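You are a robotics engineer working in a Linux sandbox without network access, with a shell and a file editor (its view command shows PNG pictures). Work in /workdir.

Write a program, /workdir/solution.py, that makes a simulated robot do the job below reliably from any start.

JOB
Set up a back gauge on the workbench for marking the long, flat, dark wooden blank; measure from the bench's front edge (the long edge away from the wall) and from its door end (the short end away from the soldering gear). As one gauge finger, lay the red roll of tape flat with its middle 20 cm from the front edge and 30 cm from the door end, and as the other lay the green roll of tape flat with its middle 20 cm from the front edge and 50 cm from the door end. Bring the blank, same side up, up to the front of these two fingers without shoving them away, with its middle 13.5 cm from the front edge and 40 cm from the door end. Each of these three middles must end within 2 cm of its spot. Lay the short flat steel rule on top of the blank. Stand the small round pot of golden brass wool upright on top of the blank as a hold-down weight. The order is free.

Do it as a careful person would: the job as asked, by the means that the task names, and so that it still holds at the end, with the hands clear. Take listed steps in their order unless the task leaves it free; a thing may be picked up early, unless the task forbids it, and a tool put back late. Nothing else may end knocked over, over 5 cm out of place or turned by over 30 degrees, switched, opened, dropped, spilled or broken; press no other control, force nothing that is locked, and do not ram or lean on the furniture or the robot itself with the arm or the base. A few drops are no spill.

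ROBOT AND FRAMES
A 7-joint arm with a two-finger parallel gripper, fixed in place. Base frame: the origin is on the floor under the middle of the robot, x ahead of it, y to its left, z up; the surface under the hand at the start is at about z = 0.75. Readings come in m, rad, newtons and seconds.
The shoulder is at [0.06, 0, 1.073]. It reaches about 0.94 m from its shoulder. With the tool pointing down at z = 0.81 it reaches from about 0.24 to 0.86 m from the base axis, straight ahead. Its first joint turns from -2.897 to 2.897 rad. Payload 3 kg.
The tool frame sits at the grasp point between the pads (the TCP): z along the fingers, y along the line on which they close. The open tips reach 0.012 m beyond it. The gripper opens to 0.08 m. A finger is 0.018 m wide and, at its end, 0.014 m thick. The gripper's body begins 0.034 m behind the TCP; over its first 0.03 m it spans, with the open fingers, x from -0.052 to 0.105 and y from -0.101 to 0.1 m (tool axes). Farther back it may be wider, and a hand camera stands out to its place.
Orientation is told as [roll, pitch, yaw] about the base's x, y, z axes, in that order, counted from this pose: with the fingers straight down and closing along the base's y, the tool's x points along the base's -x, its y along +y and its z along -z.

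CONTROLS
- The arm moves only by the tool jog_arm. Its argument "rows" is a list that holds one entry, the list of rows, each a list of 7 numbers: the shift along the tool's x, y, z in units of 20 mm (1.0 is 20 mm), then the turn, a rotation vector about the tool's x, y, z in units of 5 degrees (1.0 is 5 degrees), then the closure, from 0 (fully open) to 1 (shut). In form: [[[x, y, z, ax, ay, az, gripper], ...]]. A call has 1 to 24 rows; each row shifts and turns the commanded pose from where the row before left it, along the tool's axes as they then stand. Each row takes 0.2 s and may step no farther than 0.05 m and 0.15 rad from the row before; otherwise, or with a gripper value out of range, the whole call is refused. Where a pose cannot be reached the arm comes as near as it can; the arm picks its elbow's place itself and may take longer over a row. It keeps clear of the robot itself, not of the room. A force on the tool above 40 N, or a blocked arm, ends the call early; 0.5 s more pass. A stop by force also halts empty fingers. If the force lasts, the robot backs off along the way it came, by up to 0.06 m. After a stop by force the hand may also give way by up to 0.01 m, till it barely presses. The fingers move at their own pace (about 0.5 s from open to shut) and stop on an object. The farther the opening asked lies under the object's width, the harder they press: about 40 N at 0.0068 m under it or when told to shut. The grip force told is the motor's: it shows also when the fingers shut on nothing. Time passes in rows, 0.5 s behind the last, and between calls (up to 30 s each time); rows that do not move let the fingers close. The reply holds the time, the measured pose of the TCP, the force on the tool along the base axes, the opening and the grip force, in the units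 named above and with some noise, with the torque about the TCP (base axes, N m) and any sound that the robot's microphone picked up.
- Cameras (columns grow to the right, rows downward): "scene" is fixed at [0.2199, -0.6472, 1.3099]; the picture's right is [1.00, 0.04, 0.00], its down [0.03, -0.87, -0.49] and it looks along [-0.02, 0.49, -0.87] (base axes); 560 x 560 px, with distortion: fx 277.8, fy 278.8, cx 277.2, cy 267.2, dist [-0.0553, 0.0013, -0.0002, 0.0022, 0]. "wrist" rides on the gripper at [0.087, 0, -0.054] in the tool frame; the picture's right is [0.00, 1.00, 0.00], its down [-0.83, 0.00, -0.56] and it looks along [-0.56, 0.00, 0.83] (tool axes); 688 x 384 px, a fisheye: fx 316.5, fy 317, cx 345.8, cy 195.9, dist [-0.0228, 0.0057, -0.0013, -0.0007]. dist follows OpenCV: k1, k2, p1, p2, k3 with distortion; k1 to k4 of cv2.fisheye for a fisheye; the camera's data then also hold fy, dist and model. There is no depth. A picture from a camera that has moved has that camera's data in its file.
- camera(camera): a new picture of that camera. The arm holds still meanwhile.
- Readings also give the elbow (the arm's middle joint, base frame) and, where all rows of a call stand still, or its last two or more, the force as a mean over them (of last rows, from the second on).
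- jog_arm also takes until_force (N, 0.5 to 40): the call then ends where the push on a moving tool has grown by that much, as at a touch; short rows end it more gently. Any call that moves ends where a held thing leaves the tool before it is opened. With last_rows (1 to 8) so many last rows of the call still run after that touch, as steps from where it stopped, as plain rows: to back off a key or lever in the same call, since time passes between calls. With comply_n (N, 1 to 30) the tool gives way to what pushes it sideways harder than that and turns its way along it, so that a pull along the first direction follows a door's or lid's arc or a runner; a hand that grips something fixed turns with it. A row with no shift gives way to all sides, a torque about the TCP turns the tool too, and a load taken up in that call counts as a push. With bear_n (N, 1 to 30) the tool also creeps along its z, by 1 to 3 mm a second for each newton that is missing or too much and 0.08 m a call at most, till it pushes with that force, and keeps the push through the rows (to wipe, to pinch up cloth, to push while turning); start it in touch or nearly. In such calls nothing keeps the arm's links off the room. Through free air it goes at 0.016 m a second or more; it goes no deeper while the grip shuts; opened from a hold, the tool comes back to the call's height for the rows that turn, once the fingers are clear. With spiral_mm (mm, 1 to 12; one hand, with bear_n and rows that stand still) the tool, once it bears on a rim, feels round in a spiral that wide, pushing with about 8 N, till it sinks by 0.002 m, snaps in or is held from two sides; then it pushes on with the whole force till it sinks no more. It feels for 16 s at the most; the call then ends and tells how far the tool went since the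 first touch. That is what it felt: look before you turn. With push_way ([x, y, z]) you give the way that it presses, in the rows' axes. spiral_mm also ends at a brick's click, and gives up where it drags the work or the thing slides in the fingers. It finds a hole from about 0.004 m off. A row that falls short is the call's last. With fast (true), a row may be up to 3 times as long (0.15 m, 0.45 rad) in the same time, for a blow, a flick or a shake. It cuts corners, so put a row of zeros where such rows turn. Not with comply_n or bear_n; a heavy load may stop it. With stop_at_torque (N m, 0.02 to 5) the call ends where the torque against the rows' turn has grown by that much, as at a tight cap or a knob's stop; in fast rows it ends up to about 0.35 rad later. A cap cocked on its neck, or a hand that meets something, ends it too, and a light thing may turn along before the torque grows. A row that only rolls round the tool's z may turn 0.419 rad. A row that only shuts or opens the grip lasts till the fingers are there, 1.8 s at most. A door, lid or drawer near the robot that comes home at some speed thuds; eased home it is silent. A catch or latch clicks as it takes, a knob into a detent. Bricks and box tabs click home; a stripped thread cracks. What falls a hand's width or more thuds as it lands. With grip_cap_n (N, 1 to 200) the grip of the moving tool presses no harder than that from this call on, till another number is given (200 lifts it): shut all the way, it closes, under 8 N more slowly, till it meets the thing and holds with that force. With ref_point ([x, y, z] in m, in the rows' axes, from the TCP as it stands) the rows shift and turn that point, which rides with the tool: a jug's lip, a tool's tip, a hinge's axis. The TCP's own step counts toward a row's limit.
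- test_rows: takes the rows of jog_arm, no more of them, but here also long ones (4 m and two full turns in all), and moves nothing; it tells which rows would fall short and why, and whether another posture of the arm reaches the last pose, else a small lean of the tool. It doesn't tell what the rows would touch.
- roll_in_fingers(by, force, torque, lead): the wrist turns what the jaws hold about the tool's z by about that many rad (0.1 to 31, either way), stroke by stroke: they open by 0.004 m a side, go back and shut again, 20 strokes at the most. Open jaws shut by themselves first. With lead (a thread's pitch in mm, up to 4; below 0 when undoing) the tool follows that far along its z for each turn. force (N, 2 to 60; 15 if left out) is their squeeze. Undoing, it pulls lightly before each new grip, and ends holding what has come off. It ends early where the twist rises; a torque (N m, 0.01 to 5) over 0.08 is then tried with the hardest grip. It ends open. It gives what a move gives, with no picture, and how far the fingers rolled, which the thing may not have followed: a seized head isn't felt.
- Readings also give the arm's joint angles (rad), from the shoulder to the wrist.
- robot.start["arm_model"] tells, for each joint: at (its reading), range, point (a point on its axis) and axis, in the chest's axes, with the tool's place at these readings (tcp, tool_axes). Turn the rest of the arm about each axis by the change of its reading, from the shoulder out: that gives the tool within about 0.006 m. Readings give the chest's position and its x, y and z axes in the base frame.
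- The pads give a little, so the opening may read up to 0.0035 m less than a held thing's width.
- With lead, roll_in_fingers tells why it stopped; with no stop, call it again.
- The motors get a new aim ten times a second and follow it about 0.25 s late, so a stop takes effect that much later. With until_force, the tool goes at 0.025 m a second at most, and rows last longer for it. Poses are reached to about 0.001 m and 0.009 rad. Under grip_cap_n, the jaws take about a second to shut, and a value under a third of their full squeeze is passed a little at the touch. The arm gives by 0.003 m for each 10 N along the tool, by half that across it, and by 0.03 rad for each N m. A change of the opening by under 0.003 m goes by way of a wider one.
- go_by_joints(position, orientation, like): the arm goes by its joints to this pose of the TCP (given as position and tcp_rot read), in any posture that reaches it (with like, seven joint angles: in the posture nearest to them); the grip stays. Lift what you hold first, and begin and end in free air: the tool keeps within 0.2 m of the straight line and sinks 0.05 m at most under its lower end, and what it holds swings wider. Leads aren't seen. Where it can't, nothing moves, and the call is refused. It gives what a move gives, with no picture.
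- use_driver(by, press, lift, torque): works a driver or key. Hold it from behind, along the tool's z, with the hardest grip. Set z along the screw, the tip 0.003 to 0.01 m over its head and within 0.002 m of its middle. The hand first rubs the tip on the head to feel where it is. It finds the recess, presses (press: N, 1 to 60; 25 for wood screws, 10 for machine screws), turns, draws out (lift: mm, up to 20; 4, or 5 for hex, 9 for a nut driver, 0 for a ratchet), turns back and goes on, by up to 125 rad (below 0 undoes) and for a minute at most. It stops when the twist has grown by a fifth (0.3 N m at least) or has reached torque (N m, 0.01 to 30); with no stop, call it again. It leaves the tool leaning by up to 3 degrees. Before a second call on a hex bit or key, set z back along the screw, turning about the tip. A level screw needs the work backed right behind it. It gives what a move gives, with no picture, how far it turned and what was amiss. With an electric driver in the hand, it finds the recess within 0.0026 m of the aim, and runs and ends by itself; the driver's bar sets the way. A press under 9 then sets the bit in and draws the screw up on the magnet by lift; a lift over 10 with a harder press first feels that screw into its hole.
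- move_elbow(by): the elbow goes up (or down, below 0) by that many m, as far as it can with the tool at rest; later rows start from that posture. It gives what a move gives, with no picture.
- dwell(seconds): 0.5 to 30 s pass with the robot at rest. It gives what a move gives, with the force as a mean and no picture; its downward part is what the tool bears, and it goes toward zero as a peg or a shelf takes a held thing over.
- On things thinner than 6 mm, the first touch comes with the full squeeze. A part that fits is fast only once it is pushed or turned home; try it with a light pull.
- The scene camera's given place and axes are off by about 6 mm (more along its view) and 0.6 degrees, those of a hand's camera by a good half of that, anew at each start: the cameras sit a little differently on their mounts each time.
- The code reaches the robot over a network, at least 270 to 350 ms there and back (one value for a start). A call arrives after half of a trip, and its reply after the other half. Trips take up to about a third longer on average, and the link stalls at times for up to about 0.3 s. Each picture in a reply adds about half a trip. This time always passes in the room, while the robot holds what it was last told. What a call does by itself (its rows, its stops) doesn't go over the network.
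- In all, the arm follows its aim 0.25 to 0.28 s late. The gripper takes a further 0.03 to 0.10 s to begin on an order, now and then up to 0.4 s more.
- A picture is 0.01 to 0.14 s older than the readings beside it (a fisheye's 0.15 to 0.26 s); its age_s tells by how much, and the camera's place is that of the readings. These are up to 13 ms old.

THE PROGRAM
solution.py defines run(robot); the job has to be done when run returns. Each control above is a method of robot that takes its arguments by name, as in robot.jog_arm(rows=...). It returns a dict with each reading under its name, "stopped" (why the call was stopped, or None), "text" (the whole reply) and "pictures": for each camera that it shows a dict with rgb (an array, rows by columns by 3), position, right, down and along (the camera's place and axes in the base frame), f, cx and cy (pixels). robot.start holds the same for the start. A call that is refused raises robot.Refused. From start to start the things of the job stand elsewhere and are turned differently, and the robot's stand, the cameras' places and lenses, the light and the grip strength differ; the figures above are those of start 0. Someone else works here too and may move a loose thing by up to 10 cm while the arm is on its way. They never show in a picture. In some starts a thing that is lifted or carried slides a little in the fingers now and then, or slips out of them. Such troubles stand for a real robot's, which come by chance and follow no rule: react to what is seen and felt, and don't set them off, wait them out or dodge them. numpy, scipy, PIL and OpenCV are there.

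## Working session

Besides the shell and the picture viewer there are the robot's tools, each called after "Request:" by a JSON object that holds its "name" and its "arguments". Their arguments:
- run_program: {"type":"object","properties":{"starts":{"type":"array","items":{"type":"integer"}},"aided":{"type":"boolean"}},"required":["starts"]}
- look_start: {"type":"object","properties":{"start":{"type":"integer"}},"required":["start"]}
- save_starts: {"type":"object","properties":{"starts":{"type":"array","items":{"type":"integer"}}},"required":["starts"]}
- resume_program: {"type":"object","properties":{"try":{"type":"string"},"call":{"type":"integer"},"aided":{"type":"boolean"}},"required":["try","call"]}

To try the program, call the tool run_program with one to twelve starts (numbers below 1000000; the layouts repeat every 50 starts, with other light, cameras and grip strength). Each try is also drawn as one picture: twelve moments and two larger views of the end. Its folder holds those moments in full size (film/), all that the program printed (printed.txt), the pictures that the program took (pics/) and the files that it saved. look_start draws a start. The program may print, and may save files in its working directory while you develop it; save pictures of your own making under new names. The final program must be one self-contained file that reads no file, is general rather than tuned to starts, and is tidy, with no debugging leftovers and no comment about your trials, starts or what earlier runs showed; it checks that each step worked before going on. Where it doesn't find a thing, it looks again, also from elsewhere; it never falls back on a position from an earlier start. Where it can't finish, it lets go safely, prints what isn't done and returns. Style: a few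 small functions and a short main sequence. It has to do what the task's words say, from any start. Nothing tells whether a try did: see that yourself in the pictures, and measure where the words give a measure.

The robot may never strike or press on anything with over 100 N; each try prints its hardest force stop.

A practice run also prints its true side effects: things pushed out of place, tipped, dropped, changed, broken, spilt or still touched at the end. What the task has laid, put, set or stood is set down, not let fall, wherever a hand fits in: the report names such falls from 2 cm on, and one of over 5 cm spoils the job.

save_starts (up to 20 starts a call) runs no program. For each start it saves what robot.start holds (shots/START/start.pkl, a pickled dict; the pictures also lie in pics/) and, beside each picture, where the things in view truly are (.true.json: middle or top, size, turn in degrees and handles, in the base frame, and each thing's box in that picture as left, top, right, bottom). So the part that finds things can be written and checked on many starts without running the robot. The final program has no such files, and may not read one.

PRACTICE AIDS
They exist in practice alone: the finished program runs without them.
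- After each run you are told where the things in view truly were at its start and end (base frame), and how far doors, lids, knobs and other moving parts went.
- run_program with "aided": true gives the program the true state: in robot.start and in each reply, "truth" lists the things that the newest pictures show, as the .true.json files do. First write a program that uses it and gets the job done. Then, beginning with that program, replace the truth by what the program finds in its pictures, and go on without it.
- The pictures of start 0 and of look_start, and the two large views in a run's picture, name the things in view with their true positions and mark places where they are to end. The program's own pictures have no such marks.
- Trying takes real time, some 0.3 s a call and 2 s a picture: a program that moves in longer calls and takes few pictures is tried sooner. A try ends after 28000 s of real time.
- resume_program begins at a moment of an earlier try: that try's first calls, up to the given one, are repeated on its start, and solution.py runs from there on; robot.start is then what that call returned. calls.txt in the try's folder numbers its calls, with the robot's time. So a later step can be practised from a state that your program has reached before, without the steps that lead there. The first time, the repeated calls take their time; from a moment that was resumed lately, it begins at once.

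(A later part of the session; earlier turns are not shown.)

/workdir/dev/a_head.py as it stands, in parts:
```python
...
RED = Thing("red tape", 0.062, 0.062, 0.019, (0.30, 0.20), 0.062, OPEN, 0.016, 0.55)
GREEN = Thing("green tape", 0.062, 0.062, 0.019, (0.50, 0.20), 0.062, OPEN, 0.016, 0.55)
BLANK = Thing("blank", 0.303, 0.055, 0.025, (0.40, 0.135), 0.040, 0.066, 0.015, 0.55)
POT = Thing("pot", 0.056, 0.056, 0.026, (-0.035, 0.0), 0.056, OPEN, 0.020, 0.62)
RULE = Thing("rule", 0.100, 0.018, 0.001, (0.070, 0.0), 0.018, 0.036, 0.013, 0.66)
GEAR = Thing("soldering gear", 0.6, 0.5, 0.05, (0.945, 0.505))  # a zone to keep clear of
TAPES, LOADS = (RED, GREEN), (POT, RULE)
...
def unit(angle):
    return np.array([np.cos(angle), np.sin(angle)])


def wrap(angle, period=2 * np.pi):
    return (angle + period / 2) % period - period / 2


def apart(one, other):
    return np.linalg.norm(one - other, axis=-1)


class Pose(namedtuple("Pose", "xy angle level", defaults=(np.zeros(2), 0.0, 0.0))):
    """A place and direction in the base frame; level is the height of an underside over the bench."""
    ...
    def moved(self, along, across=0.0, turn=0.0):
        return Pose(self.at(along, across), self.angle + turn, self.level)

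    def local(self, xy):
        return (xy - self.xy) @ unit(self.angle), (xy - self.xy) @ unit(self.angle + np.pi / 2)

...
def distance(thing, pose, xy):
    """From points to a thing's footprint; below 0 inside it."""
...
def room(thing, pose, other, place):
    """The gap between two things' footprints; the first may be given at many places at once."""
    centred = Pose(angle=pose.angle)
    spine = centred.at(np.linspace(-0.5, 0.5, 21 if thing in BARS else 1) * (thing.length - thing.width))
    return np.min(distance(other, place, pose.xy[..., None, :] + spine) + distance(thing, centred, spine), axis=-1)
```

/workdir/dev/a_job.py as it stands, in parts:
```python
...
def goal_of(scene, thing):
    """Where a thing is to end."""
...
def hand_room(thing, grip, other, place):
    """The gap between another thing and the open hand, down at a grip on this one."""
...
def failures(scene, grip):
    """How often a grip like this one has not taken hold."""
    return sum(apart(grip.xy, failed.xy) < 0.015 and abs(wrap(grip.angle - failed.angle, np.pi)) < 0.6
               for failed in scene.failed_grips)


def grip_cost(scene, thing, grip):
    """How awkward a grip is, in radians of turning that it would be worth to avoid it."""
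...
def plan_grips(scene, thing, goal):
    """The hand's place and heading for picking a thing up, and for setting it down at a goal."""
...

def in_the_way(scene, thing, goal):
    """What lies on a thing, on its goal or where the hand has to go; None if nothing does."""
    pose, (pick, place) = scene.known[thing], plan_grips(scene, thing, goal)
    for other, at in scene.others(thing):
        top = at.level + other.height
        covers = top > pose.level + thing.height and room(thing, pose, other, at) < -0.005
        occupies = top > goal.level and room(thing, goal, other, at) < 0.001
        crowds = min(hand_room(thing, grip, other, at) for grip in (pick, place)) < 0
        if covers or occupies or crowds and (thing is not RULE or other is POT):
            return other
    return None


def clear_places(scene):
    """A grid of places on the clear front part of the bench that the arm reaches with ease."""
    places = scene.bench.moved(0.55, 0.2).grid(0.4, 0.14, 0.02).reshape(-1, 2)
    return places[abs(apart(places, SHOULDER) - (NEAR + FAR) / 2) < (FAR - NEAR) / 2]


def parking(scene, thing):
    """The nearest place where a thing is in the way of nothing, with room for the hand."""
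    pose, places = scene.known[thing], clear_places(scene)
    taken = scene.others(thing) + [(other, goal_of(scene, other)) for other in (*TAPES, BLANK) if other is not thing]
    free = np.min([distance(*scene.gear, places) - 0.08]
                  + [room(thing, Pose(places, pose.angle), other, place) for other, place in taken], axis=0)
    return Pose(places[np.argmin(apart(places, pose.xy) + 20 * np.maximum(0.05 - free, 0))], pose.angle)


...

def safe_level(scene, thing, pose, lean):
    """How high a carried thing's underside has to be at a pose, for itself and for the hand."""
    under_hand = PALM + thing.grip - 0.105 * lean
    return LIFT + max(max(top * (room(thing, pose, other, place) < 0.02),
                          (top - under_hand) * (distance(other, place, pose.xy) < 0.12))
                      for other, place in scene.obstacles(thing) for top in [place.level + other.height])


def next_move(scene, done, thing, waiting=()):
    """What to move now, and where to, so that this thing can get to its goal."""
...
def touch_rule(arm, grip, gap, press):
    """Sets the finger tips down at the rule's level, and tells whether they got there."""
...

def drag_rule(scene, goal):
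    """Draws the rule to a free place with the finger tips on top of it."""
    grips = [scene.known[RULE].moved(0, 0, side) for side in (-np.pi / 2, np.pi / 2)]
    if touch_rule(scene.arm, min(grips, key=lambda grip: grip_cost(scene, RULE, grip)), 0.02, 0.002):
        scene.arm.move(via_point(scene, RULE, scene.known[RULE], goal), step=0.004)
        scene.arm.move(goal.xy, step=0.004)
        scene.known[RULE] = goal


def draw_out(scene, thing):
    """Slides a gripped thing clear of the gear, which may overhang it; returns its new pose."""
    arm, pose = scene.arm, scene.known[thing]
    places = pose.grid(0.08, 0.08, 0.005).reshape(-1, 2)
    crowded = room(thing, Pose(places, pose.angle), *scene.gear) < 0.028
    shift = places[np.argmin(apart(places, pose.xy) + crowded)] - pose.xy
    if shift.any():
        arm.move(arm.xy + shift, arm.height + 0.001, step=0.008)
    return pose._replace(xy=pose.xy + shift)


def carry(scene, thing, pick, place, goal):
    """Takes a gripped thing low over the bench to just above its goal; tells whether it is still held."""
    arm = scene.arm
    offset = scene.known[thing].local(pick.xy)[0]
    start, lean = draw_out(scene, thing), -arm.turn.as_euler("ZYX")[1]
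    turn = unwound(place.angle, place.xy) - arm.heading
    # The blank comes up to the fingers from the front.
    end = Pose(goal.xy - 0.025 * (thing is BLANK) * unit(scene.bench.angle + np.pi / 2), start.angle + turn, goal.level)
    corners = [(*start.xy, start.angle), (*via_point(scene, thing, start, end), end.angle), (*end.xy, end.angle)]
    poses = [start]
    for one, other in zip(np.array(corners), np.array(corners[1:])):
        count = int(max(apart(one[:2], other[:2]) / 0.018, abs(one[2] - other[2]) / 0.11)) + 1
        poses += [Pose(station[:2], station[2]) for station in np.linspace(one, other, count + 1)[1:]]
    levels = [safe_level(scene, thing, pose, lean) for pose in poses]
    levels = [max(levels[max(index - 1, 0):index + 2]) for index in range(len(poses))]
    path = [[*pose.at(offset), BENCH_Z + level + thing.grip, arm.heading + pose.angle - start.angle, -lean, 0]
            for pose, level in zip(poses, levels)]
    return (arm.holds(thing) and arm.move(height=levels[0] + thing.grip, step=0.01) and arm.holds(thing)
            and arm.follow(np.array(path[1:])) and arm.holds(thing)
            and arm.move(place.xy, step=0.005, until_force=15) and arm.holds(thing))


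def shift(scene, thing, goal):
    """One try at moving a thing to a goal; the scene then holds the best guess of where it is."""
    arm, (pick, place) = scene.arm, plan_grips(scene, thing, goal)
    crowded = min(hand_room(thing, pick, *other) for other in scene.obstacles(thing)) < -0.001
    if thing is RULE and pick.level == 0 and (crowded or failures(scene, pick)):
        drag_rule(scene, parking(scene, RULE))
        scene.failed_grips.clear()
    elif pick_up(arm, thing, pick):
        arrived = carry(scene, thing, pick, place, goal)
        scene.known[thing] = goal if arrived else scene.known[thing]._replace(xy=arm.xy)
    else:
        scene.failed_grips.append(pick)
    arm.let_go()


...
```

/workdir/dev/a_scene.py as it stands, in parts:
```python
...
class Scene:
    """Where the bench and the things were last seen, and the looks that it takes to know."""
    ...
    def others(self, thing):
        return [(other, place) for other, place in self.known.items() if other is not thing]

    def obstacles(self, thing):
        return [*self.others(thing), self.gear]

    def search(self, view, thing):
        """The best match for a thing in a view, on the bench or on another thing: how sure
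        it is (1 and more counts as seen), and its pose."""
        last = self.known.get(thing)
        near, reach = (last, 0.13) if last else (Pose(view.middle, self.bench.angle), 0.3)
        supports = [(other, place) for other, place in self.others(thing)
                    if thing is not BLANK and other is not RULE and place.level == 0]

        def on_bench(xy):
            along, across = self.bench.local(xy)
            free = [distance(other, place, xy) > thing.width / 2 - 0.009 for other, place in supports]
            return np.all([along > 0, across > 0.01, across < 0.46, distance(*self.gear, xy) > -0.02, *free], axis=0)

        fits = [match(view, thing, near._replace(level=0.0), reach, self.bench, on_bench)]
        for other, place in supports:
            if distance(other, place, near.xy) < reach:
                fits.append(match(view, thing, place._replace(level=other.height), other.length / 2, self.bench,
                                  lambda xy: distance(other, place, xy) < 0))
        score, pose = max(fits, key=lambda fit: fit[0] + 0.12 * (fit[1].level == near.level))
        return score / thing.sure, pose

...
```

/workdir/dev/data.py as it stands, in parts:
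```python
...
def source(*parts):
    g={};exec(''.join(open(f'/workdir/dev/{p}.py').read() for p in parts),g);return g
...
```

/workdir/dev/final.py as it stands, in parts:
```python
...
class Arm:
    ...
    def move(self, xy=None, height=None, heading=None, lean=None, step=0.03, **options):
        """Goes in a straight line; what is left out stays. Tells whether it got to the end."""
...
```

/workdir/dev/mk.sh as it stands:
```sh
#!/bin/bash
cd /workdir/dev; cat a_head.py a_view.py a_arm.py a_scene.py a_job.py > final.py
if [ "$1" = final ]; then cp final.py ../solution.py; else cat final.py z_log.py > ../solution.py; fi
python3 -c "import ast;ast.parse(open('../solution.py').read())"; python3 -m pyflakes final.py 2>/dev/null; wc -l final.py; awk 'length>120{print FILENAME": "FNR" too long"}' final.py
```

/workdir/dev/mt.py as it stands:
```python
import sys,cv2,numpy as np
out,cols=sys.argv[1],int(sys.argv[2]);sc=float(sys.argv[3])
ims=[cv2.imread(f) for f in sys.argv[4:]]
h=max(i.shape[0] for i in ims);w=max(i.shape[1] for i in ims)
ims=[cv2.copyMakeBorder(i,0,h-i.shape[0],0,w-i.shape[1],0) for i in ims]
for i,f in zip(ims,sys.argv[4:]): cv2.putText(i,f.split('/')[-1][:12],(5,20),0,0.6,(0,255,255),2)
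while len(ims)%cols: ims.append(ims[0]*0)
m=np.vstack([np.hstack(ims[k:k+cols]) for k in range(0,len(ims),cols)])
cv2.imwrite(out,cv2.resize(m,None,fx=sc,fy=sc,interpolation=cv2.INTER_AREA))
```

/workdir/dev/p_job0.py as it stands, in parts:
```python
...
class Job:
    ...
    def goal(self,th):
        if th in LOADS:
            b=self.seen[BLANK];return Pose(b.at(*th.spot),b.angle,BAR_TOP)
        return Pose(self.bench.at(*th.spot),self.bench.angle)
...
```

Request:
{"name": "run_program", "arguments": {"starts": [114,115,112], "aided": true}}

```text
start 114: the program ran to its end; ended at 836 s after 440 calls; force stops 2, the hardest at 40 N; side effects: none; picture: runs/041_start114/film.png
truly, at the start (base frame, m): insulating tape middle [0.305, 0.64, 0.759], turned 48.0 degrees; workbench front top [0.205, 0.46, 0.75], turned -45.0 degrees; insulating tape middle [0.247, 0.7, 0.759], turned -45.0 degrees; dark timber offcut middle [0.45, 0.179, 0.765], turned -45.0 degrees; steel rule middle [0.396, 0.58, 0.751], turned -45.0 degrees; brass wool tip cleaner middle [0.426, 0.59, 0.764], turned 39.0 degrees; player front panel middle [0.53, 0.562, 0.789], turned 40.0 degrees; large cross screwdriver middle [0.529, 0.495, 0.795], turned -133.0 degrees; player top cover middle [0.606, 0.507, 0.765], turned -50.0 degrees; soldering iron middle [0.723, 0.292, 0.789], turned 45.0 degrees; white vape middle [0.662, 0.518, 0.791], turned -31.0 degrees; red lead plug middle [0.52, 0.65, 0.789], turned -68.0 degrees; black lead plug middle [0.513, 0.666, 0.789], turned -68.0 degrees; oval cap middle [0.645, 0.578, 0.792], turned -67.0 degrees; iron stand middle [0.731, 0.3, 0.779], turned -45.0 degrees
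truly, at the end (base frame, m): insulating tape middle [0.098, 0.669, 0.759], turned 49.0 degrees; workbench front top [0.205, 0.46, 0.75], turned -45.0 degrees; insulating tape middle [0.24, 0.527, 0.759], turned -45.0 degrees; dark timber offcut middle [0.127, 0.553, 0.765], turned -43.0 degrees; steel rule middle [0.177, 0.503, 0.776], turned -44.0 degrees; brass wool tip cleaner middle [0.099, 0.579, 0.788], turned 46.0 degrees; tweezers leg middle [0.392, 0.759, 0.755], turned to -0.0 degrees (shut 0.0, open 4.0); steel tweezers middle [0.385, 0.751, 0.751], turned -128.0 degrees; desoldering pump middle [0.246, 0.848, 0.759], turned 10.0 degrees; player front panel middle [0.53, 0.562, 0.789], turned 40.0 degrees; pump plunger middle [0.287, 0.855, 0.763], slid to 0.034 (shut 0.0, open 0.036); red lead plug middle [0.52, 0.65, 0.789], turned -68.0 degrees; black lead plug middle [0.513, 0.666, 0.789], turned -68.0 degrees; blown fuse middle [0.367, 0.819, 0.756], turned 31.0 degrees; red test probe middle [0.454, 0.743, 0.755], turned -110.0 degrees; large cross screwdriver middle [0.529, 0.495, 0.795], turned -133.0 degrees
truly, parts that move: tweezers leg turns from 0 (shut) to 4 (open) degrees: -0 at the start, -0 to -0 on the way, -0 at the end; meter dial turns from 0 (shut) to 180 (open) degrees: 90 at the start, 90 to 90 on the way, 90 at the end; pump plunger slides from 0 (shut) to 36 (open) mm: 34 at the start, 34 to 34 on the way, 34 at the end; pump release button slides from 0 (shut) to 2 (open) mm: -0 at the start, -0 to -0 on the way, -0 at the end; narrow ribbon cable turns from -12 (shut) to 80 (open) degrees: 2 at the start, 2 to 2 on the way, 2 at the end; wide ribbon cable turns from -12 (shut) to 80 (open) degrees: -0 at the start, -0 to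 -0 on the way, -0 at the end; select button slides from 0 (shut) to 2 (open) mm: -0 at the start, -0 to -0 on the way, -0 at the end; hold button slides from 0 (shut) to 2 (open) mm: -0 at the start, -0 to -0 on the way, -0 at the end
end t=836 pics=109 cpu=66  front0.40/0.20 f0.52 f0.50 f0.48 f0.44 f0.35 bench[-1.8, 1.6] red gre LOST gre bla pot LOST pot LOST pot rul SAB pot moved:rul gre:NOPICK gre:NOPICK gre:NOPICK gre:NOPICK gre drag rul SAB moved:rul rul SAB rul gre pot

start 115: the program ran to its end; ended at 822 s after 444 calls; force stops 0; side effects: none; picture: runs/041_start115/film.png
truly, at the start (base frame, m): insulating tape middle [0.336, 0.655, 0.759], turned 11.0 degrees; workbench front top [0.24, 0.495, 0.75], turned -45.0 degrees; insulating tape middle [0.283, 0.735, 0.759], turned -45.0 degrees; dark timber offcut middle [0.609, 0.234, 0.765], turned -45.0 degrees; steel rule middle [0.431, 0.615, 0.751], turned -45.0 degrees; brass wool tip cleaner middle [0.466, 0.621, 0.764], turned -49.0 degrees; player front panel middle [0.565, 0.597, 0.789], turned 40.0 degrees; large cross screwdriver middle [0.564, 0.531, 0.795], turned -133.0 degrees; player top cover middle [0.641, 0.542, 0.765], turned -50.0 degrees; red lead plug middle [0.555, 0.685, 0.789], turned -68.0 degrees; black lead plug middle [0.548, 0.702, 0.789], turned -68.0 degrees; white vape middle [0.697, 0.554, 0.791], turned -31.0 degrees; oval cap middle [0.681, 0.613, 0.792], turned -67.0 degrees; meter dial middle [0.588, 0.718, 0.796], turned to 90.0 degrees (shut 0.0, open 180.0); soldering iron middle [0.758, 0.327, 0.789], turned 45.0 degrees
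truly, at the end (base frame, m): insulating tape middle [0.134, 0.702, 0.759], turned 10.0 degrees; workbench front top [0.24, 0.495, 0.75], turned -45.0 degrees; insulating tape middle [0.271, 0.558, 0.759], turned -45.0 degrees; dark timber offcut middle [0.162, 0.589, 0.765], turned -43.0 degrees; steel rule middle [0.214, 0.541, 0.776], turned -43.0 degrees; brass wool tip cleaner middle [0.132, 0.616, 0.788], turned -57.0 degrees; tweezers leg middle [0.428, 0.795, 0.755], turned to -0.0 degrees (shut 0.0, open 4.0); steel tweezers middle [0.421, 0.786, 0.751], turned -128.0 degrees; desoldering pump middle [0.281, 0.883, 0.759], turned 10.0 degrees; player front panel middle [0.565, 0.597, 0.789], turned 40.0 degrees; pump plunger middle [0.323, 0.89, 0.763], slid to 0.034 (shut 0.0, open 0.036); red lead plug middle [0.555, 0.685, 0.789], turned -68.0 degrees; black lead plug middle [0.548, 0.702, 0.789], turned -68.0 degrees; blown fuse middle [0.402, 0.854, 0.756], turned 31.0 degrees; red test probe middle [0.489, 0.778, 0.755], turned -110.0 degrees; large cross screwdriver middle [0.564, 0.531, 0.795], turned -133.0 degrees
truly, parts that move: meter dial turns from 0 (shut) to 180 (open) degrees: 90 at the start, 90 to 90 on the way, 90 at the end; tweezers leg turns from 0 (shut) to 4 (open) degrees: -0 at the start, -0 to -0 on the way, -0 at the end; pump plunger slides from 0 (shut) to 36 (open) mm: 34 at the start, 34 to 34 on the way, 34 at the end; pump release button slides from 0 (shut) to 2 (open) mm: -0 at the start, -0 to -0 on the way, -0 at the end; narrow ribbon cable turns from -12 (shut) to 80 (open) degrees: 2 at the start, 2 to 2 on the way, 2 at the end; wide ribbon cable turns from -12 (shut) to 80 (open) degrees: -0 at the start, -0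 to -0 on the way, -0 at the end; volume shaft turns from 0 (shut) to 270 (open) degrees: 0 at the start, 0 to 0 on the way, 0 at the end; top grey drawer unit drawer slides from 0 (shut) to 455 (open) mm: 0 at the start, 0 to 0 on the way, 0 at the end
end t=821 pics=95 cpu=51  front0.58/0.19 f0.52 f0.50 f0.49 f0.49 f0.39 bench[-1.3, 1.8] red gre bla pot SAB pot rul SAB pot bla moved:rul bla pot rul SAB drag rul SAB pot drag rul bla pot rul

start 112: the program ran to its end; ended at 660 s after 312 calls; force stops 0; side effects: none; picture: runs/041_start112/film.png
truly, at the start (base frame, m): insulating tape middle [0.389, 0.629, 0.759], turned -45.0 degrees; workbench front top [0.276, 0.46, 0.75], turned -45.0 degrees; insulating tape middle [0.307, 0.674, 0.759], turned 10.0 degrees; dark timber offcut middle [0.436, 0.198, 0.765], turned -45.0 degrees; steel rule middle [0.466, 0.58, 0.751], turned -45.0 degrees; brass wool tip cleaner middle [0.487, 0.574, 0.764], turned 29.0 degrees
truly, at the end (base frame, m): insulating tape middle [0.169, 0.667, 0.759], turned -44.0 degrees; workbench front top [0.276, 0.46, 0.75], turned -45.0 degrees; insulating tape middle [0.303, 0.619, 0.759], turned 10.0 degrees; dark timber offcut middle [0.197, 0.551, 0.765], turned -43.0 degrees; steel rule middle [0.253, 0.525, 0.776], turned -45.0 degrees; brass wool tip cleaner middle [0.169, 0.577, 0.788], turned 33.0 degrees; soldering iron middle [0.794, 0.292, 0.789], turned 45.0 degrees; solder reel middle [0.823, 0.218, 0.761], turned 45.0 degrees; iron stand middle [0.802, 0.3, 0.779], turned -45.0 degrees; iron cord middle [0.892, 0.155, 0.755]; cleaning dish middle [0.8, 0.402, 0.76], turned -45.0 degrees; new glass fuse middle [0.928, 0.36, 0.757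], turned -45.0 degrees; new switcher chip middle [0.896, 0.393, 0.756], turned -35.0 degrees; new switcher chip middle [0.879, 0.41, 0.756], turned -45.0 degrees; soldering station cord middle [1.04, 0.104, 0.765]; station power switch middle [1.049, 0.252, 0.809], turned to -12.0 degrees (shut -12.0, open 12.0)
truly, parts that move: tweezers leg turns from 0 (shut) to 4 (open) degrees: -0 at the start, -0 to -0 on the way, -0 at the end; pump plunger slides from 0 (shut) to 36 (open) mm: 34 at the start, 34 to 34 on the way, 34 at the end; pump release button slides from 0 (shut) to 2 (open) mm: -0 at the start, -0 to -0 on the way, -0 at the end; meter dial turns from 0 (shut) to 180 (open) degrees: 90 at the start, 90 to 90 on the way, 90 at the end; narrow ribbon cable turns from -12 (shut) to 80 (open) degrees: 2 at the start, 2 to 2 on the way, 2 at the end; select button slides from 0 (shut) to 2 (open) mm: -0 at the start, -0 to -0 on the way, -0 at the end; temperature dial turns from -125 (shut) to 125 (open) degrees: -125 at the start, -125 to -125 on the way, -125 at the end; station power switch turns from -12 (shut) to 12 (open) degrees: -12 at the start, -12 to -12 on the way, -12 at the end
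Stopped: the rule was not found. Not done: green tape, rule
end t=660 pics=104 cpu=93  front0.62/0.18 f0.46 f0.40 f0.38 f0.38 f0.38 bench[-3.4, 1.3] red gre bla pot SAB moved:pot pot rul SAB gre moved:rul rul SAB
```

```bash
cd /workdir && f(){ grep -A400 "SABOTAGE" runs/$1/log.txt | grep -v "$2" | grep -v "short stopped in row [0-9]*: the force on the tool changed\| via \|^ close .* True" | cut -c1-150; }; echo 114; f 041_start114 "see .* \(red\|green\|blank\|pot\)\|REVIEW blank" | head -44; echo; echo 112;  f 041_start112 "see .* \(red\|green\|blank\|pot\)\|REVIEW blank" | tail -48 | head -34
```

```text
114
SABOTAGE rule 0.42 0.16 0
  see 51 rule 0.53/0.33/0.42/0.52 (0.415 0.168) 2 0.000 err -22.8 -12.6 4.6deg lev 0.000 tilt 13
REVIEW rule 0.0606 False
PICK pot True (0.371 0.137) hd 167 h 0.0447 gap 0.0552 t=358
CARRY pot True (0.390 0.260) goal (0.390 0.260) hd 166 h 0.0317 gap 0.0552 None t=363
REVIEW pot 0.1482 False
  see 55 rule 0.58/0.35/0.30/0.48/0.19 (0.378 0.167) 1 0.000 err -59.1 -14.2 4.1deg lev 0.000 tilt 13
 close 55 rule 0.075 False t=382
  see 57 rule 0.56/0.41/0.50/0.54/0.23 (0.647 0.449) 85 0.000 err 209.1 268.1 87.6deg lev 0.000 tilt 13
  see 58 rule 0.45 None 
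 close 58 rule 0.12 False t=401
  see 59 rule 0.54/0.37/0.47 (0.766 0.265) -6 0.000 err 328.2 84.4 -2.4deg lev 0.000 tilt 13
  see 60 rule 0.40 None 
 close 60 rule 0.12 False t=416
  see 61 rule 0.59/0.52/0.25/0.55/0.21 (0.439 0.179) -6 0.000 err 1.3 -1.7 -2.4deg lev 0.000 tilt 13
  see 62 rule 0.64/0.29/0.41/0.57/0.20 (0.438 0.185) 2 0.000 err 0.4 4.0 5.1deg lev 0.000 tilt 13
 close 62 rule 0.12 False t=427
  see 63 rule 0.54 (0.831 0.260) -3 0.000 err 393.3 79.3 -0.4deg lev 0.000 tilt 13
  see 64 rule 0.32 None 
 close 64 rule 0.12 False t=442
  see 65 rule 0.57/0.42/0.49/0.27 (0.377 0.168) 1 0.000 err -60.7 -13.5 4.1deg lev 0.000 tilt 13
  see 66 rule 0.56/0.45/0.33/0.51/0.24 (0.440 0.182) -2 0.000 err 2.2 0.6 0.6deg lev 0.000 tilt 13
 close 66 rule 0.12 False t=451
  see 67 rule 0.50 (0.611 0.415) 85 0.000 err 173.5 233.5 87.6deg lev 0.000 tilt 13
  see 68 rule 0.35 None 
 close 68 rule 0.12 False t=462
  see 69 rule 0.71/0.36/0.48/0.52/0.22 (0.439 0.181) -3 0.000 err 1.1 0.0 -0.4deg lev 0.000 tilt 13
  see 70 rule 0.70/0.14/0.45/0.49/0.23 (0.439 0.181) -3 0.000 err 1.3 0.1 0.1deg lev 0.000 tilt 13
REVIEW rule 0.0703 False
PICK green tape False (0.501 0.201) hd 105 h 0.0307 gap 0.0796 t=488
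REVIEW green tape 0.0019 True
PICK green tape False (0.500 0.201) hd 105 h 0.0302 gap 0.0797 t=504
REVIEW green tape 0.0023 True
PICK green tape False (0.501 0.202) hd 105 h 0.0304 gap 0.0796 t=519
REVIEW green tape 0.0027 True
PICK green tape False (0.501 0.202) hd 105 h 0.0305 gap 0.0797 t=534
REVIEW green tape 0.0031 True
PICK green tape True (0.501 0.202) hd -120 h 0.0157 gap 0.0614 t=550
CARRY green tape True (0.510 0.280) goal (0.510 0.280) hd -120 h 0.0282 gap 0.0614 None t=555
REVIEW green tape 0.0794 False
  see 81 rule 0.81/0.14/0.19/0.48/0.23 (0.429 0.178) -8 0.000 err -0.1 0.2 0.1deg lev 0.000 tilt 0
   short stopped in row 19: the force on the tool passed its limit at 40 N (the [] h 0.0134
   short stopped in row 18: the force on the tool passed its limit at 40 N (the [] h 0.0133
DRAG (0.270 0.300) (0.355 0.266)

112
REVIEW green tape 0.0913 False
  see 72 rule 0.77/0.16/0.47 (0.549 0.262) 48 0.000 err -1.0 -0.1 0.7deg lev 0.000 tilt 0
 close 72 rule 0.075 False t=461
  see 74 rule 0.87/0.26/0.27 (0.550 0.263) 48 0.000 err -0.3 1.0 0.2deg lev 0.000 tilt 0
REVIEW rule 0.1716 False
  see 75 rule 0.87/0.26/0.22 (0.550 0.262) 48 0.000 err -0.6 0.1 0.7deg lev 0.000 tilt 0
PICK rule True (0.550 0.263) hd 48 h 0.0129 gap 0.0172 t=488
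SABOTAGE rule 0.46 0.157 0
  see 77 rule 0.63/0.23/0.55 (0.439 0.158) 0 0.000 err -22.0 0.1 0.2deg lev 0.025 tilt 0
 close 77 rule 0.12 False t=504
  see 78 rule 0.63/0.26/0.22/0.55 (0.443 0.155) -0 0.000 err -17.7 -3.1 -0.3deg lev 0.025 tilt 0
  see 79 rule 0.56/0.33/0.24/0.56 (0.456 0.174) 0 0.000 err -5.4 16.1 0.2deg lev 0.025 tilt 0
 close 79 rule 0.12 False t=514
  see 80 rule 0.54/0.14/0.49 (0.821 0.260) -6 0.000 err 359.7 101.8 -5.3deg lev 0.025 tilt 0
  see 81 rule 0.49 None 
 close 81 rule 0.12 False t=526
  see 82 rule 0.46/0.42/0.20/0.42 None 
  see 83 rule 0.56 (0.837 0.260) -3 0.000 err 376.2 101.9 -3.3deg lev 0.025 tilt 0
  see 84 rule 0.31 None 
 close 84 rule 0.12 False t=546
  see 85 rule 0.70/0.27/0.38 (0.442 0.159) 0 0.000 err -18.7 0.7 0.7deg lev 0.025 tilt 0
  see 86 rule 0.51/0.20/0.27/0.57 (0.469 0.160) 0 0.000 err 7.6 2.1 0.2deg lev 0.025 tilt 0
 close 86 rule 0.12 False t=555
  see 87 rule 0.50/0.34 (0.607 0.368) 85 0.000 err 146.3 210.4 85.7deg lev 0.025 tilt 0
  see 88 rule 0.31 None 
 close 88 rule 0.12 False t=566
  see 89 rule 0.64/0.33/0.26/0.42 (0.466 0.160) -0 0.000 err 4.8 2.3 -0.3deg lev 0.025 tilt 0
  see 90 rule 0.52/0.18/0.50 (0.464 0.114) 2 0.000 err 3.0 -43.7 2.2deg lev 0.025 tilt 0
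 close 90 rule 0.12 False t=577
  see 91 rule 0.55 (0.821 0.260) -5 0.000 err 359.8 102.6 -4.8deg lev 0.025 tilt 0
  see 92 rule 0.47 None 
 close 92 rule 0.12 False t=586
  see 93 rule 0.50/0.32/0.15/0.60 (0.453 0.179) -1 0.000 err -8.0 21.5 -0.8deg lev 0.025 tilt 0
  see 94 rule 0.52/0.30/0.22/0.54 (0.440 0.155) 0 0.000 err -21.0 -2.9 0.2deg lev 0.025 tilt 0
```

```bash
cd /workdir && f(){ grep -A400 "SABOTAGE" runs/$1/log.txt | grep -v "$2" | grep -v "short stopped in row [0-9]*: the force on the tool changed\| via \|^ close .* True" | cut -c1-150; }; echo 115; f 041_start115 "see .* \(red\|green\|pot\)" | sed -n 8,90p | grep -v "see .* blank .* (0.40. 0.13.) 2 "
```

```text
115
REVIEW blank 0.0043 True
REVIEW pot 0.0005 True
  see 38 rule 0.83/0.26/0.35/0.53 (0.573 0.349) -0 0.000 err 0.0 -0.9 -0.4deg lev 0.000 tilt 0
  see 39 rule 0.90 (0.572 0.349) 0 0.000 err -0.5 -0.7 0.1deg lev 0.000 tilt 0
  see 40 rule 0.90 (0.573 0.349) -0 0.000 err 0.2 -0.8 -0.4deg lev 0.000 tilt 0
PICK rule True (0.575 0.349) hd -0 h 0.0128 gap 0.0171 t=270
SABOTAGE rule 0.42 0.165 60
REVIEW blank 0.0034 True
  see 42 rule 0.48/0.27/0.36/0.42 None 
 close 42 rule 0.12 False t=285
  see 43 rule 0.52/0.36/0.37/0.50 (0.392 0.170) 49 0.000 err -26.8 -12.8 -13.4deg lev 0.000 tilt 20
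  see 44 rule 0.67/0.32/0.30/0.52 (0.423 0.194) 59 0.000 err 4.5 11.7 -3.4deg lev 0.000 tilt 20
 close 44 rule 0.12 False t=296
  see 45 rule 0.69/0.26/0.30/0.54 (0.417 0.186) 58 0.000 err -2.0 3.6 -3.9deg lev 0.000 tilt 20
REVIEW rule 0.1016 False
PICK pot True (0.366 0.129) hd 167 h 0.0450 gap 0.0552 t=312
CARRY pot True (0.370 0.300) goal (0.370 0.300) hd 168 h 0.0318 gap 0.0552 None t=317
  see 47 blank 0.79 (0.402 0.136) 3 0.000 err 0.0 -1.7 -0.4deg lev 0.000 tilt 0
REVIEW blank 0.0044 True
REVIEW pot 0.1912 False
PICK blank True (0.387 0.135) hd -178 h 0.0151 gap 0.0402 t=348
CARRY blank True (0.235 0.060) goal (0.250 0.060) hd -177 h 0.0273 gap 0.0397 None t=355
  see 50 blank 0.84 (0.249 0.059) 2 0.000 err -1.1 -1.9 0.1deg lev 0.000 tilt 0
REVIEW blank 0.1707 False
  see 51 rule 0.86/0.23/0.26/0.11/0.21 (0.422 0.254) 55 0.000 err 0.1 -0.9 0.1deg lev 0.000 tilt 0
 close 51 rule 0.075 False t=370
  see 52 blank 0.84 (0.249 0.059) 3 0.000 err -1.0 -1.9 0.6deg lev 0.000 tilt 0
REVIEW blank 0.1713 False
  see 53 rule 0.89/0.19/0.26/0.24 (0.422 0.254) 56 0.000 err 0.3 -0.6 0.6deg lev 0.000 tilt 0
REVIEW rule 0.2387 False
  see 54 blank 0.84 (0.248 0.058) 2 0.000 err -2.6 -2.7 0.1deg lev 0.000 tilt 0
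PICK blank True (0.233 0.058) hd -178 h 0.0153 gap 0.0400 t=398
CARRY blank True (0.385 0.138) goal (0.400 0.139) hd -178 h 0.0267 gap 0.0400 None t=404
REVIEW blank 0.0044 True
PICK pot True (0.368 0.301) hd 168 h 0.0198 gap 0.0556 t=428
CARRY pot True (0.368 0.136) goal (0.368 0.136) hd 167 h 0.0565 gap 0.0556 None t=433
REVIEW blank 0.0037 True
REVIEW pot 0.0005 True
  see 59 rule 0.81/0.16/0.28/0.46 (0.422 0.253) 55 0.000 err -0.1 -1.3 0.1deg lev 0.000 tilt 0
PICK rule True (0.420 0.254) hd -125 h 0.0129 gap 0.0173 t=467
SABOTAGE rule 0.5 0.237 0
REVIEW blank 0.0041 True
  see 61 rule 0.76/0.33/0.52 (0.503 0.237) 2 0.000 err 0.7 -0.3 -0.4deg lev 0.000 tilt 0
 close 61 rule 0.12 False t=482
  see 62 rule 0.80/0.32/0.52 (0.503 0.237) 3 0.000 err 0.7 -0.3 0.1deg lev 0.000 tilt 0
REVIEW rule 0.1235 False
  see 63 rule 0.79/0.31/0.52 (0.502 0.237) 2 0.000 err 0.1 -0.3 -0.4deg lev 0.000 tilt 0
DRAG (0.510 0.300) (0.510 0.300)
REVIEW blank 0.0041 True
  see 65 rule 0.86/0.32 (0.511 0.294) 3 0.000 err -0.2 -0.5 0.1deg lev 0.000 tilt 0
REVIEW rule 0.1795 False
  see 66 rule 0.78/0.23 (0.511 0.294) 2 0.000 err -0.7 -0.5 -0.4deg lev 0.000 tilt 0
PICK rule True (0.510 0.294) hd -178 h 0.0129 gap 0.0171 t=538
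SABOTAGE rule 0.41 0.18 0
REVIEW blank 0.0044 True
  see 68 rule 0.74/0.30/0.29/0.57 (0.411 0.180) 0 0.000 err 0.3 -0.6 0.1deg lev 0.000 tilt 0
REVIEW rule 0.0731 False
PICK pot True (0.369 0.135) hd 167 h 0.0453 gap 0.0553 t=565
CARRY pot True (0.390 0.280) goal (0.390 0.280) hd 167 h 0.0320 gap 0.0553 None t=570
REVIEW blank 0.0038 True
REVIEW pot 0.1708 False
  see 72 rule 0.87/0.28/0.24/0.51/0.19 (0.410 0.181) -0 0.000 err 0.2 -0.1 -0.4deg lev 0.000 tilt 0
DRAG (0.510 0.060) (0.510 0.060)
  see 73 blank 0.39 None 
 close 73 blank 0.17 False t=629
  see 74 blank 0.47 (0.554 0.011) -11 0.000 err 160.0 -38.1 4.6deg lev 0.000 tilt 0
  see 75 blank 0.69 (0.423 0.039) -15 0.000 err 29.2 -9.6 0.1deg lev 0.000 tilt 0
 close 75 blank 0.17 False t=638
  see 76 blank 0.86 (0.393 0.048) -15 0.000 err -1.0 -0.9 -0.4deg lev 0.000 tilt 0
 close 76 blank 0.17 False t=641
  see 77 blank 0.85 (0.393 0.048) -15 0.000 err -0.4 -0.6 0.1deg lev 0.000 tilt 0
REVIEW blank 0.1136 False
  see 78 rule 0.74/0.22/0.59 (0.409 0.116) -2 0.000 err -0.0 -0.3 0.1deg lev 0.000 tilt 0
 close 78 rule 0.12 False t=648
  see 79 rule 0.87/0.17/0.21/0.48 (0.409 0.116) -2 0.000 err 0.7 -0.3 -0.4deg lev 0.000 tilt 0
```

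```bash
cd /workdir && A=(runs/041_start112/pics/*wrist.png); B=(runs/041_start114/pics/*wrist.png); C=(runs/041_start115/pics/*wrist.png); python3 dev/mt.py dev/m.png 2 1 ${A[77]} ${A[79]} ${B[51]} ${B[55]} ${C[42]} ${C[45]}; mkdir -p keep; for r in 040_start111 041_start112 041_start114 041_start115; do cp -r runs/$r keep/; done; du -sh keep
```

```text
151M	keep
```

View /workdir/dev/m.png

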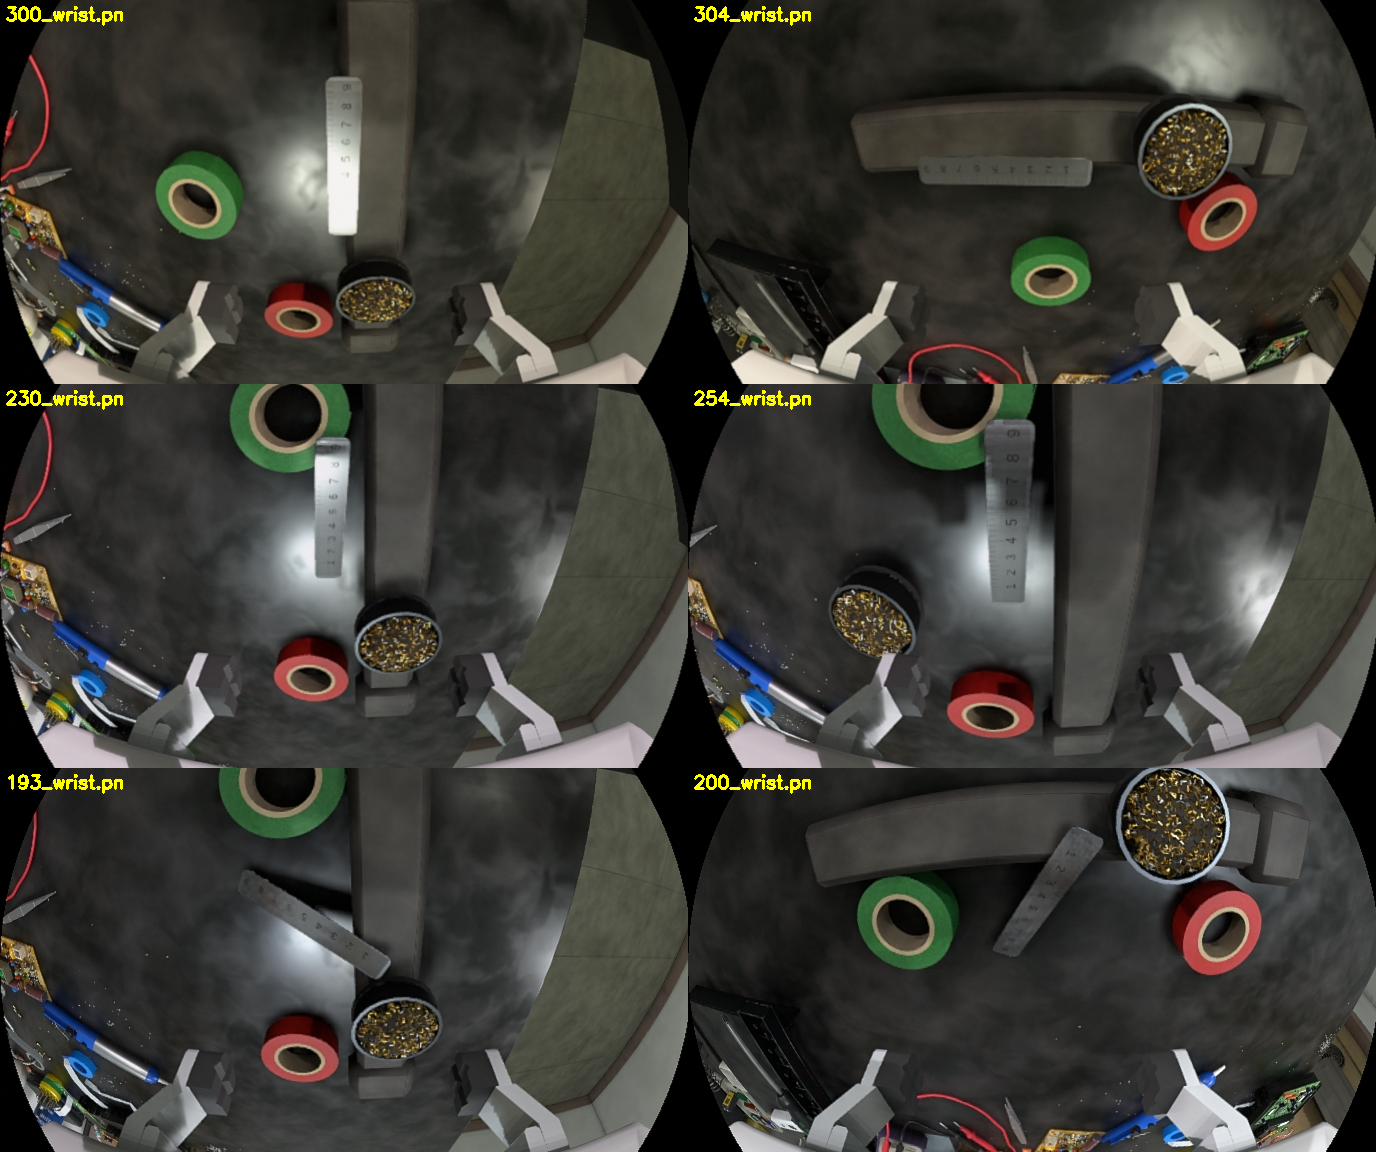

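```bash
cd /workdir/dev && python3 - <<'E'
p='a_head.py';s=open(p).read()
s=s.replace('0.026, (-0.035, 0.0),','0.026, (0.095, 0.0),').replace('0.001, (0.070, 0.0),','0.001, (0.0, 0.0),')
open(p,'w').write(s)
p='a_scene.py';s=open(p).read()
s=s.replace("lambda xy: distance(other, place, xy) < 0))","lambda xy: distance(other, place, xy) < 0.005))")
open(p,'w').write(s)
p='a_job.py';s=open(p).read()
s=s.replace('''def in_the_way(scene, thing, goal):
    """What lies on a thing, on its goal or where the hand has to go; None if nothing does."""
    pose, (pick, place) = scene.known[thing], plan_grips(scene, thing, goal)
''','''def drag_grip(scene, thing, pick):
    """The hand's place on top of the rule, if the fingers have no room beside it or have missed it; else None."""
    crowded = min(hand_room(thing, pick, *other) for other in scene.obstacles(thing)) < -0.001
    if thing is not RULE or pick.level > 0 or not (crowded or failures(scene, pick)):
        return None
    return min((pick.moved(0, 0, side * np.pi / 2) for side in (-1, 1)), key=lambda grip: grip_cost(scene, RULE, grip))


def in_the_way(scene, thing, goal):
    """What lies on a thing, on its goal or where the hand has to go; None if nothing does."""
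    pose, (pick, place) = scene.known[thing], plan_grips(scene, thing, goal)
    pick = drag_grip(scene, thing, pick) or pick
''')
old=s[s.index('def parking('):s.index('def safe_level(')]
new='''def way_cost(scene, thing, begin, finish, angles):
    """The length of straight ways, counted many times over where the thing comes near or over another."""
    load = 1.0
    for share in np.linspace(0, 1, 16):
        pose = Pose(begin + share * (finish - begin), np.interp(share, (0, 1), angles))
        load += sum(np.clip(0.02 - room(thing, pose, *other), 0, 0.04) ** 2 * 1000 for other in scene.obstacles(thing))
    return load * apart(begin, finish)


def parking(scene, thing):
    """The place easiest to get to where a thing is in the way of nothing, with room for the hand."""
    pose, places = scene.known[thing], clear_places(scene)
    taken = scene.others(thing) + [(other, goal_of(scene, other)) for other in (*TAPES, BLANK) if other is not thing]
    free = np.min([distance(*scene.gear, places) - 0.08]
                  + [room(thing, Pose(places, pose.angle), other, place) for other, place in taken], axis=0)
    cost = way_cost(scene, thing, pose.xy, places, (pose.angle,) * 2) + 40 * np.maximum(0.05 - free, 0)
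    return Pose(places[np.argmin(cost)], pose.angle)


def via_point(scene, thing, start, end):
    """The corner of the best two-legged way; the thing turns on the first leg."""
    vias = np.vstack([clear_places(scene), (start.xy + end.xy) / 2])
    return vias[np.argmin(way_cost(scene, thing, start.xy, vias, (start.angle, end.angle))
                          + way_cost(scene, thing, vias, end.xy, (end.angle,) * 2))]


def entry_point(scene, thing, goal):
    """Where a thing's last, slow leg begins: the blank comes up to the fingers from the front,
    and a load passes between them and then along the blank."""
    if thing is BLANK:
        return goal.xy - 0.025 * unit(scene.bench.angle + np.pi / 2)
    return scene.known[BLANK].xy if goal.level > scene.known[thing].level else goal.xy


'''
s=s.replace(old,new)
old=s[s.index('def drag_rule('):s.index('def draw_out(')]
new='''def drag_rule(scene, grip):
    """Draws the rule to a free place with the finger tips on top of it."""
    if touch_rule(scene.arm, grip, 0.02, 0.002):
        scene.arm.move(parking(scene, RULE).xy, step=0.004, until_force=20)
        scene.known[RULE] = scene.known[RULE]._replace(xy=scene.arm.xy)
    scene.failed_grips.clear()


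'''
s=s.replace(old,new)
s=s.replace('''    # The blank comes up to the fingers from the front.
    end = Pose(goal.xy - 0.025 * (thing is BLANK) * unit(scene.bench.angle + np.pi / 2), start.angle + turn, goal.level)
''','''    end = Pose(entry_point(scene, thing, goal), start.angle + turn)
''')
s=s.replace('''    crowded = min(hand_room(thing, pick, *other) for other in scene.obstacles(thing)) < -0.001
    if thing is RULE and pick.level == 0 and (crowded or failures(scene, pick)):
        drag_rule(scene, parking(scene, RULE))
        scene.failed_grips.clear()
''','''    if grip := drag_grip(scene, thing, pick):
        drag_rule(scene, grip)
''')
open(p,'w').write(s)
E
./mk.sh; cat > t26.py <<'E'
from data import *
import time
g=source('a_head','a_view','a_arm','a_scene','a_job');globals().update(g)
B=Pose(np.array([-0.255,0.736]),np.radians(-45))
def mk(**k):
    sc=Scene.__new__(Scene);sc.bench=B;sc.failed_grips=[];sc.misses=[]
    sc.known={RED:B.moved(.3,.2),GREEN:B.moved(.5,.2),BLANK:B.moved(.4,.139,.035),POT:B.moved(.495,.142)._replace(level=.025)}
    for n,v in k.items():
        sc.known[g[n]]=B.moved(v[0],v[1],np.radians(v[2]))._replace(level=v[3] if len(v)>3 else 0.)
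    return sc
uv=lambda xy:'(%.3f %.3f)'%B.local(xy)
print('routes')
for th,st in (('POT',(.63,.32,0)),('POT',(.55,.38,0)),('POT',(.6,.27,0)),('RULE',(.57,.35,0)),('RULE',(.57,.3,90)),('RULE',(.51,.3,0)),('POT',(.42,.14,0,.025))):
    sc=mk(**{th:st});T=g[th];goal=goal_of(sc,T);s=sc.known[T];e=Pose(entry_point(sc,T,goal),s.angle if T is POT else goal.angle)
    t=time.time();v=via_point(sc,T,s,e);print(th,st,'via',uv(v),'entry',uv(e.xy),'goal',uv(goal.xy),'%.2fs'%(time.time()-t))
print('fallen rule')
for st in ((.41,.27,0),(.40,.22,0),(.40,.195,0),(.40,.18,0),(.41,.170,2),(.43,.18,-10),(.5,.24,0),(.44,.212,47),(.57,.2,0),(.6,.4,0),(.40,.155,0,.025)):
    sc=mk(RULE=st);done={RED,GREEN,BLANK,POT};th,goal=next_move(sc,done,RULE)
    o=''
    if th is POT:
        o='pot to '+uv(goal.xy);sc.known[POT]=goal;done.discard(POT);th,goal=next_move(sc,done,RULE)
    pick,place=plan_grips(sc,th,goal);d=drag_grip(sc,th,pick)
    print(st,o,th.name,('drag to '+uv(parking(sc,RULE).xy)) if d else 'pick hd %.0f'%np.degrees(wrap(pick.angle-B.angle)))
print('parking at start')
sc=mk(RED=(.48,.33,0),GREEN=(.38,.33,0),BLANK=(.45,.13,0),POT=(.6,.3,0))
for T in (RED,GREEN,BLANK,POT): print(T.name,uv(parking(sc,T).xy))
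print(next_move(sc,set(),RED)[0].name)
E
python3 t26.py
```

```text
869 final.py
routes
POT (0.63, 0.32, 0) via (0.410 0.260) entry (0.400 0.139) goal (0.495 0.142) 0.01s
POT (0.55, 0.38, 0) via (0.390 0.200) entry (0.400 0.139) goal (0.495 0.142) 0.01s
POT (0.6, 0.27, 0) via (0.410 0.280) entry (0.400 0.139) goal (0.495 0.142) 0.01s
RULE (0.57, 0.35, 0) via (0.410 0.240) entry (0.400 0.139) goal (0.400 0.139) 0.06s
RULE (0.57, 0.3, 90) via (0.410 0.260) entry (0.400 0.139) goal (0.400 0.139) 0.06s
RULE (0.51, 0.3, 0) via (0.410 0.240) entry (0.400 0.139) goal (0.400 0.139) 0.06s
POT (0.42, 0.14, 0, 0.025) via (0.470 0.140) entry (0.495 0.142) goal (0.495 0.142) 0.01s
fallen rule
(0.41, 0.27, 0)  rule pick hd -180
(0.4, 0.22, 0)  rule pick hd -180
(0.4, 0.195, 0)  rule pick hd -180
(0.4, 0.18, 0) pot to (0.510 0.060) rule drag to (0.390 0.280)
(0.41, 0.17, 2) pot to (0.510 0.060) rule drag to (0.390 0.280)
(0.43, 0.18, -10) pot to (0.510 0.060) rule drag to (0.370 0.280)
(0.5, 0.24, 0)  rule drag to (0.510 0.300)
(0.44, 0.212, 47)  rule drag to (0.430 0.260)
(0.57, 0.2, 0) pot to (0.510 0.060) green tape pick hd 105
(0.6, 0.4, 0)  rule pick hd 0
(0.4, 0.155, 0, 0.025)  rule pick hd -180
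parking at start
red tape (0.490 0.340)
green tape (0.370 0.300)
blank (0.450 0.080)
pot (0.170 0.160)
red tape
```

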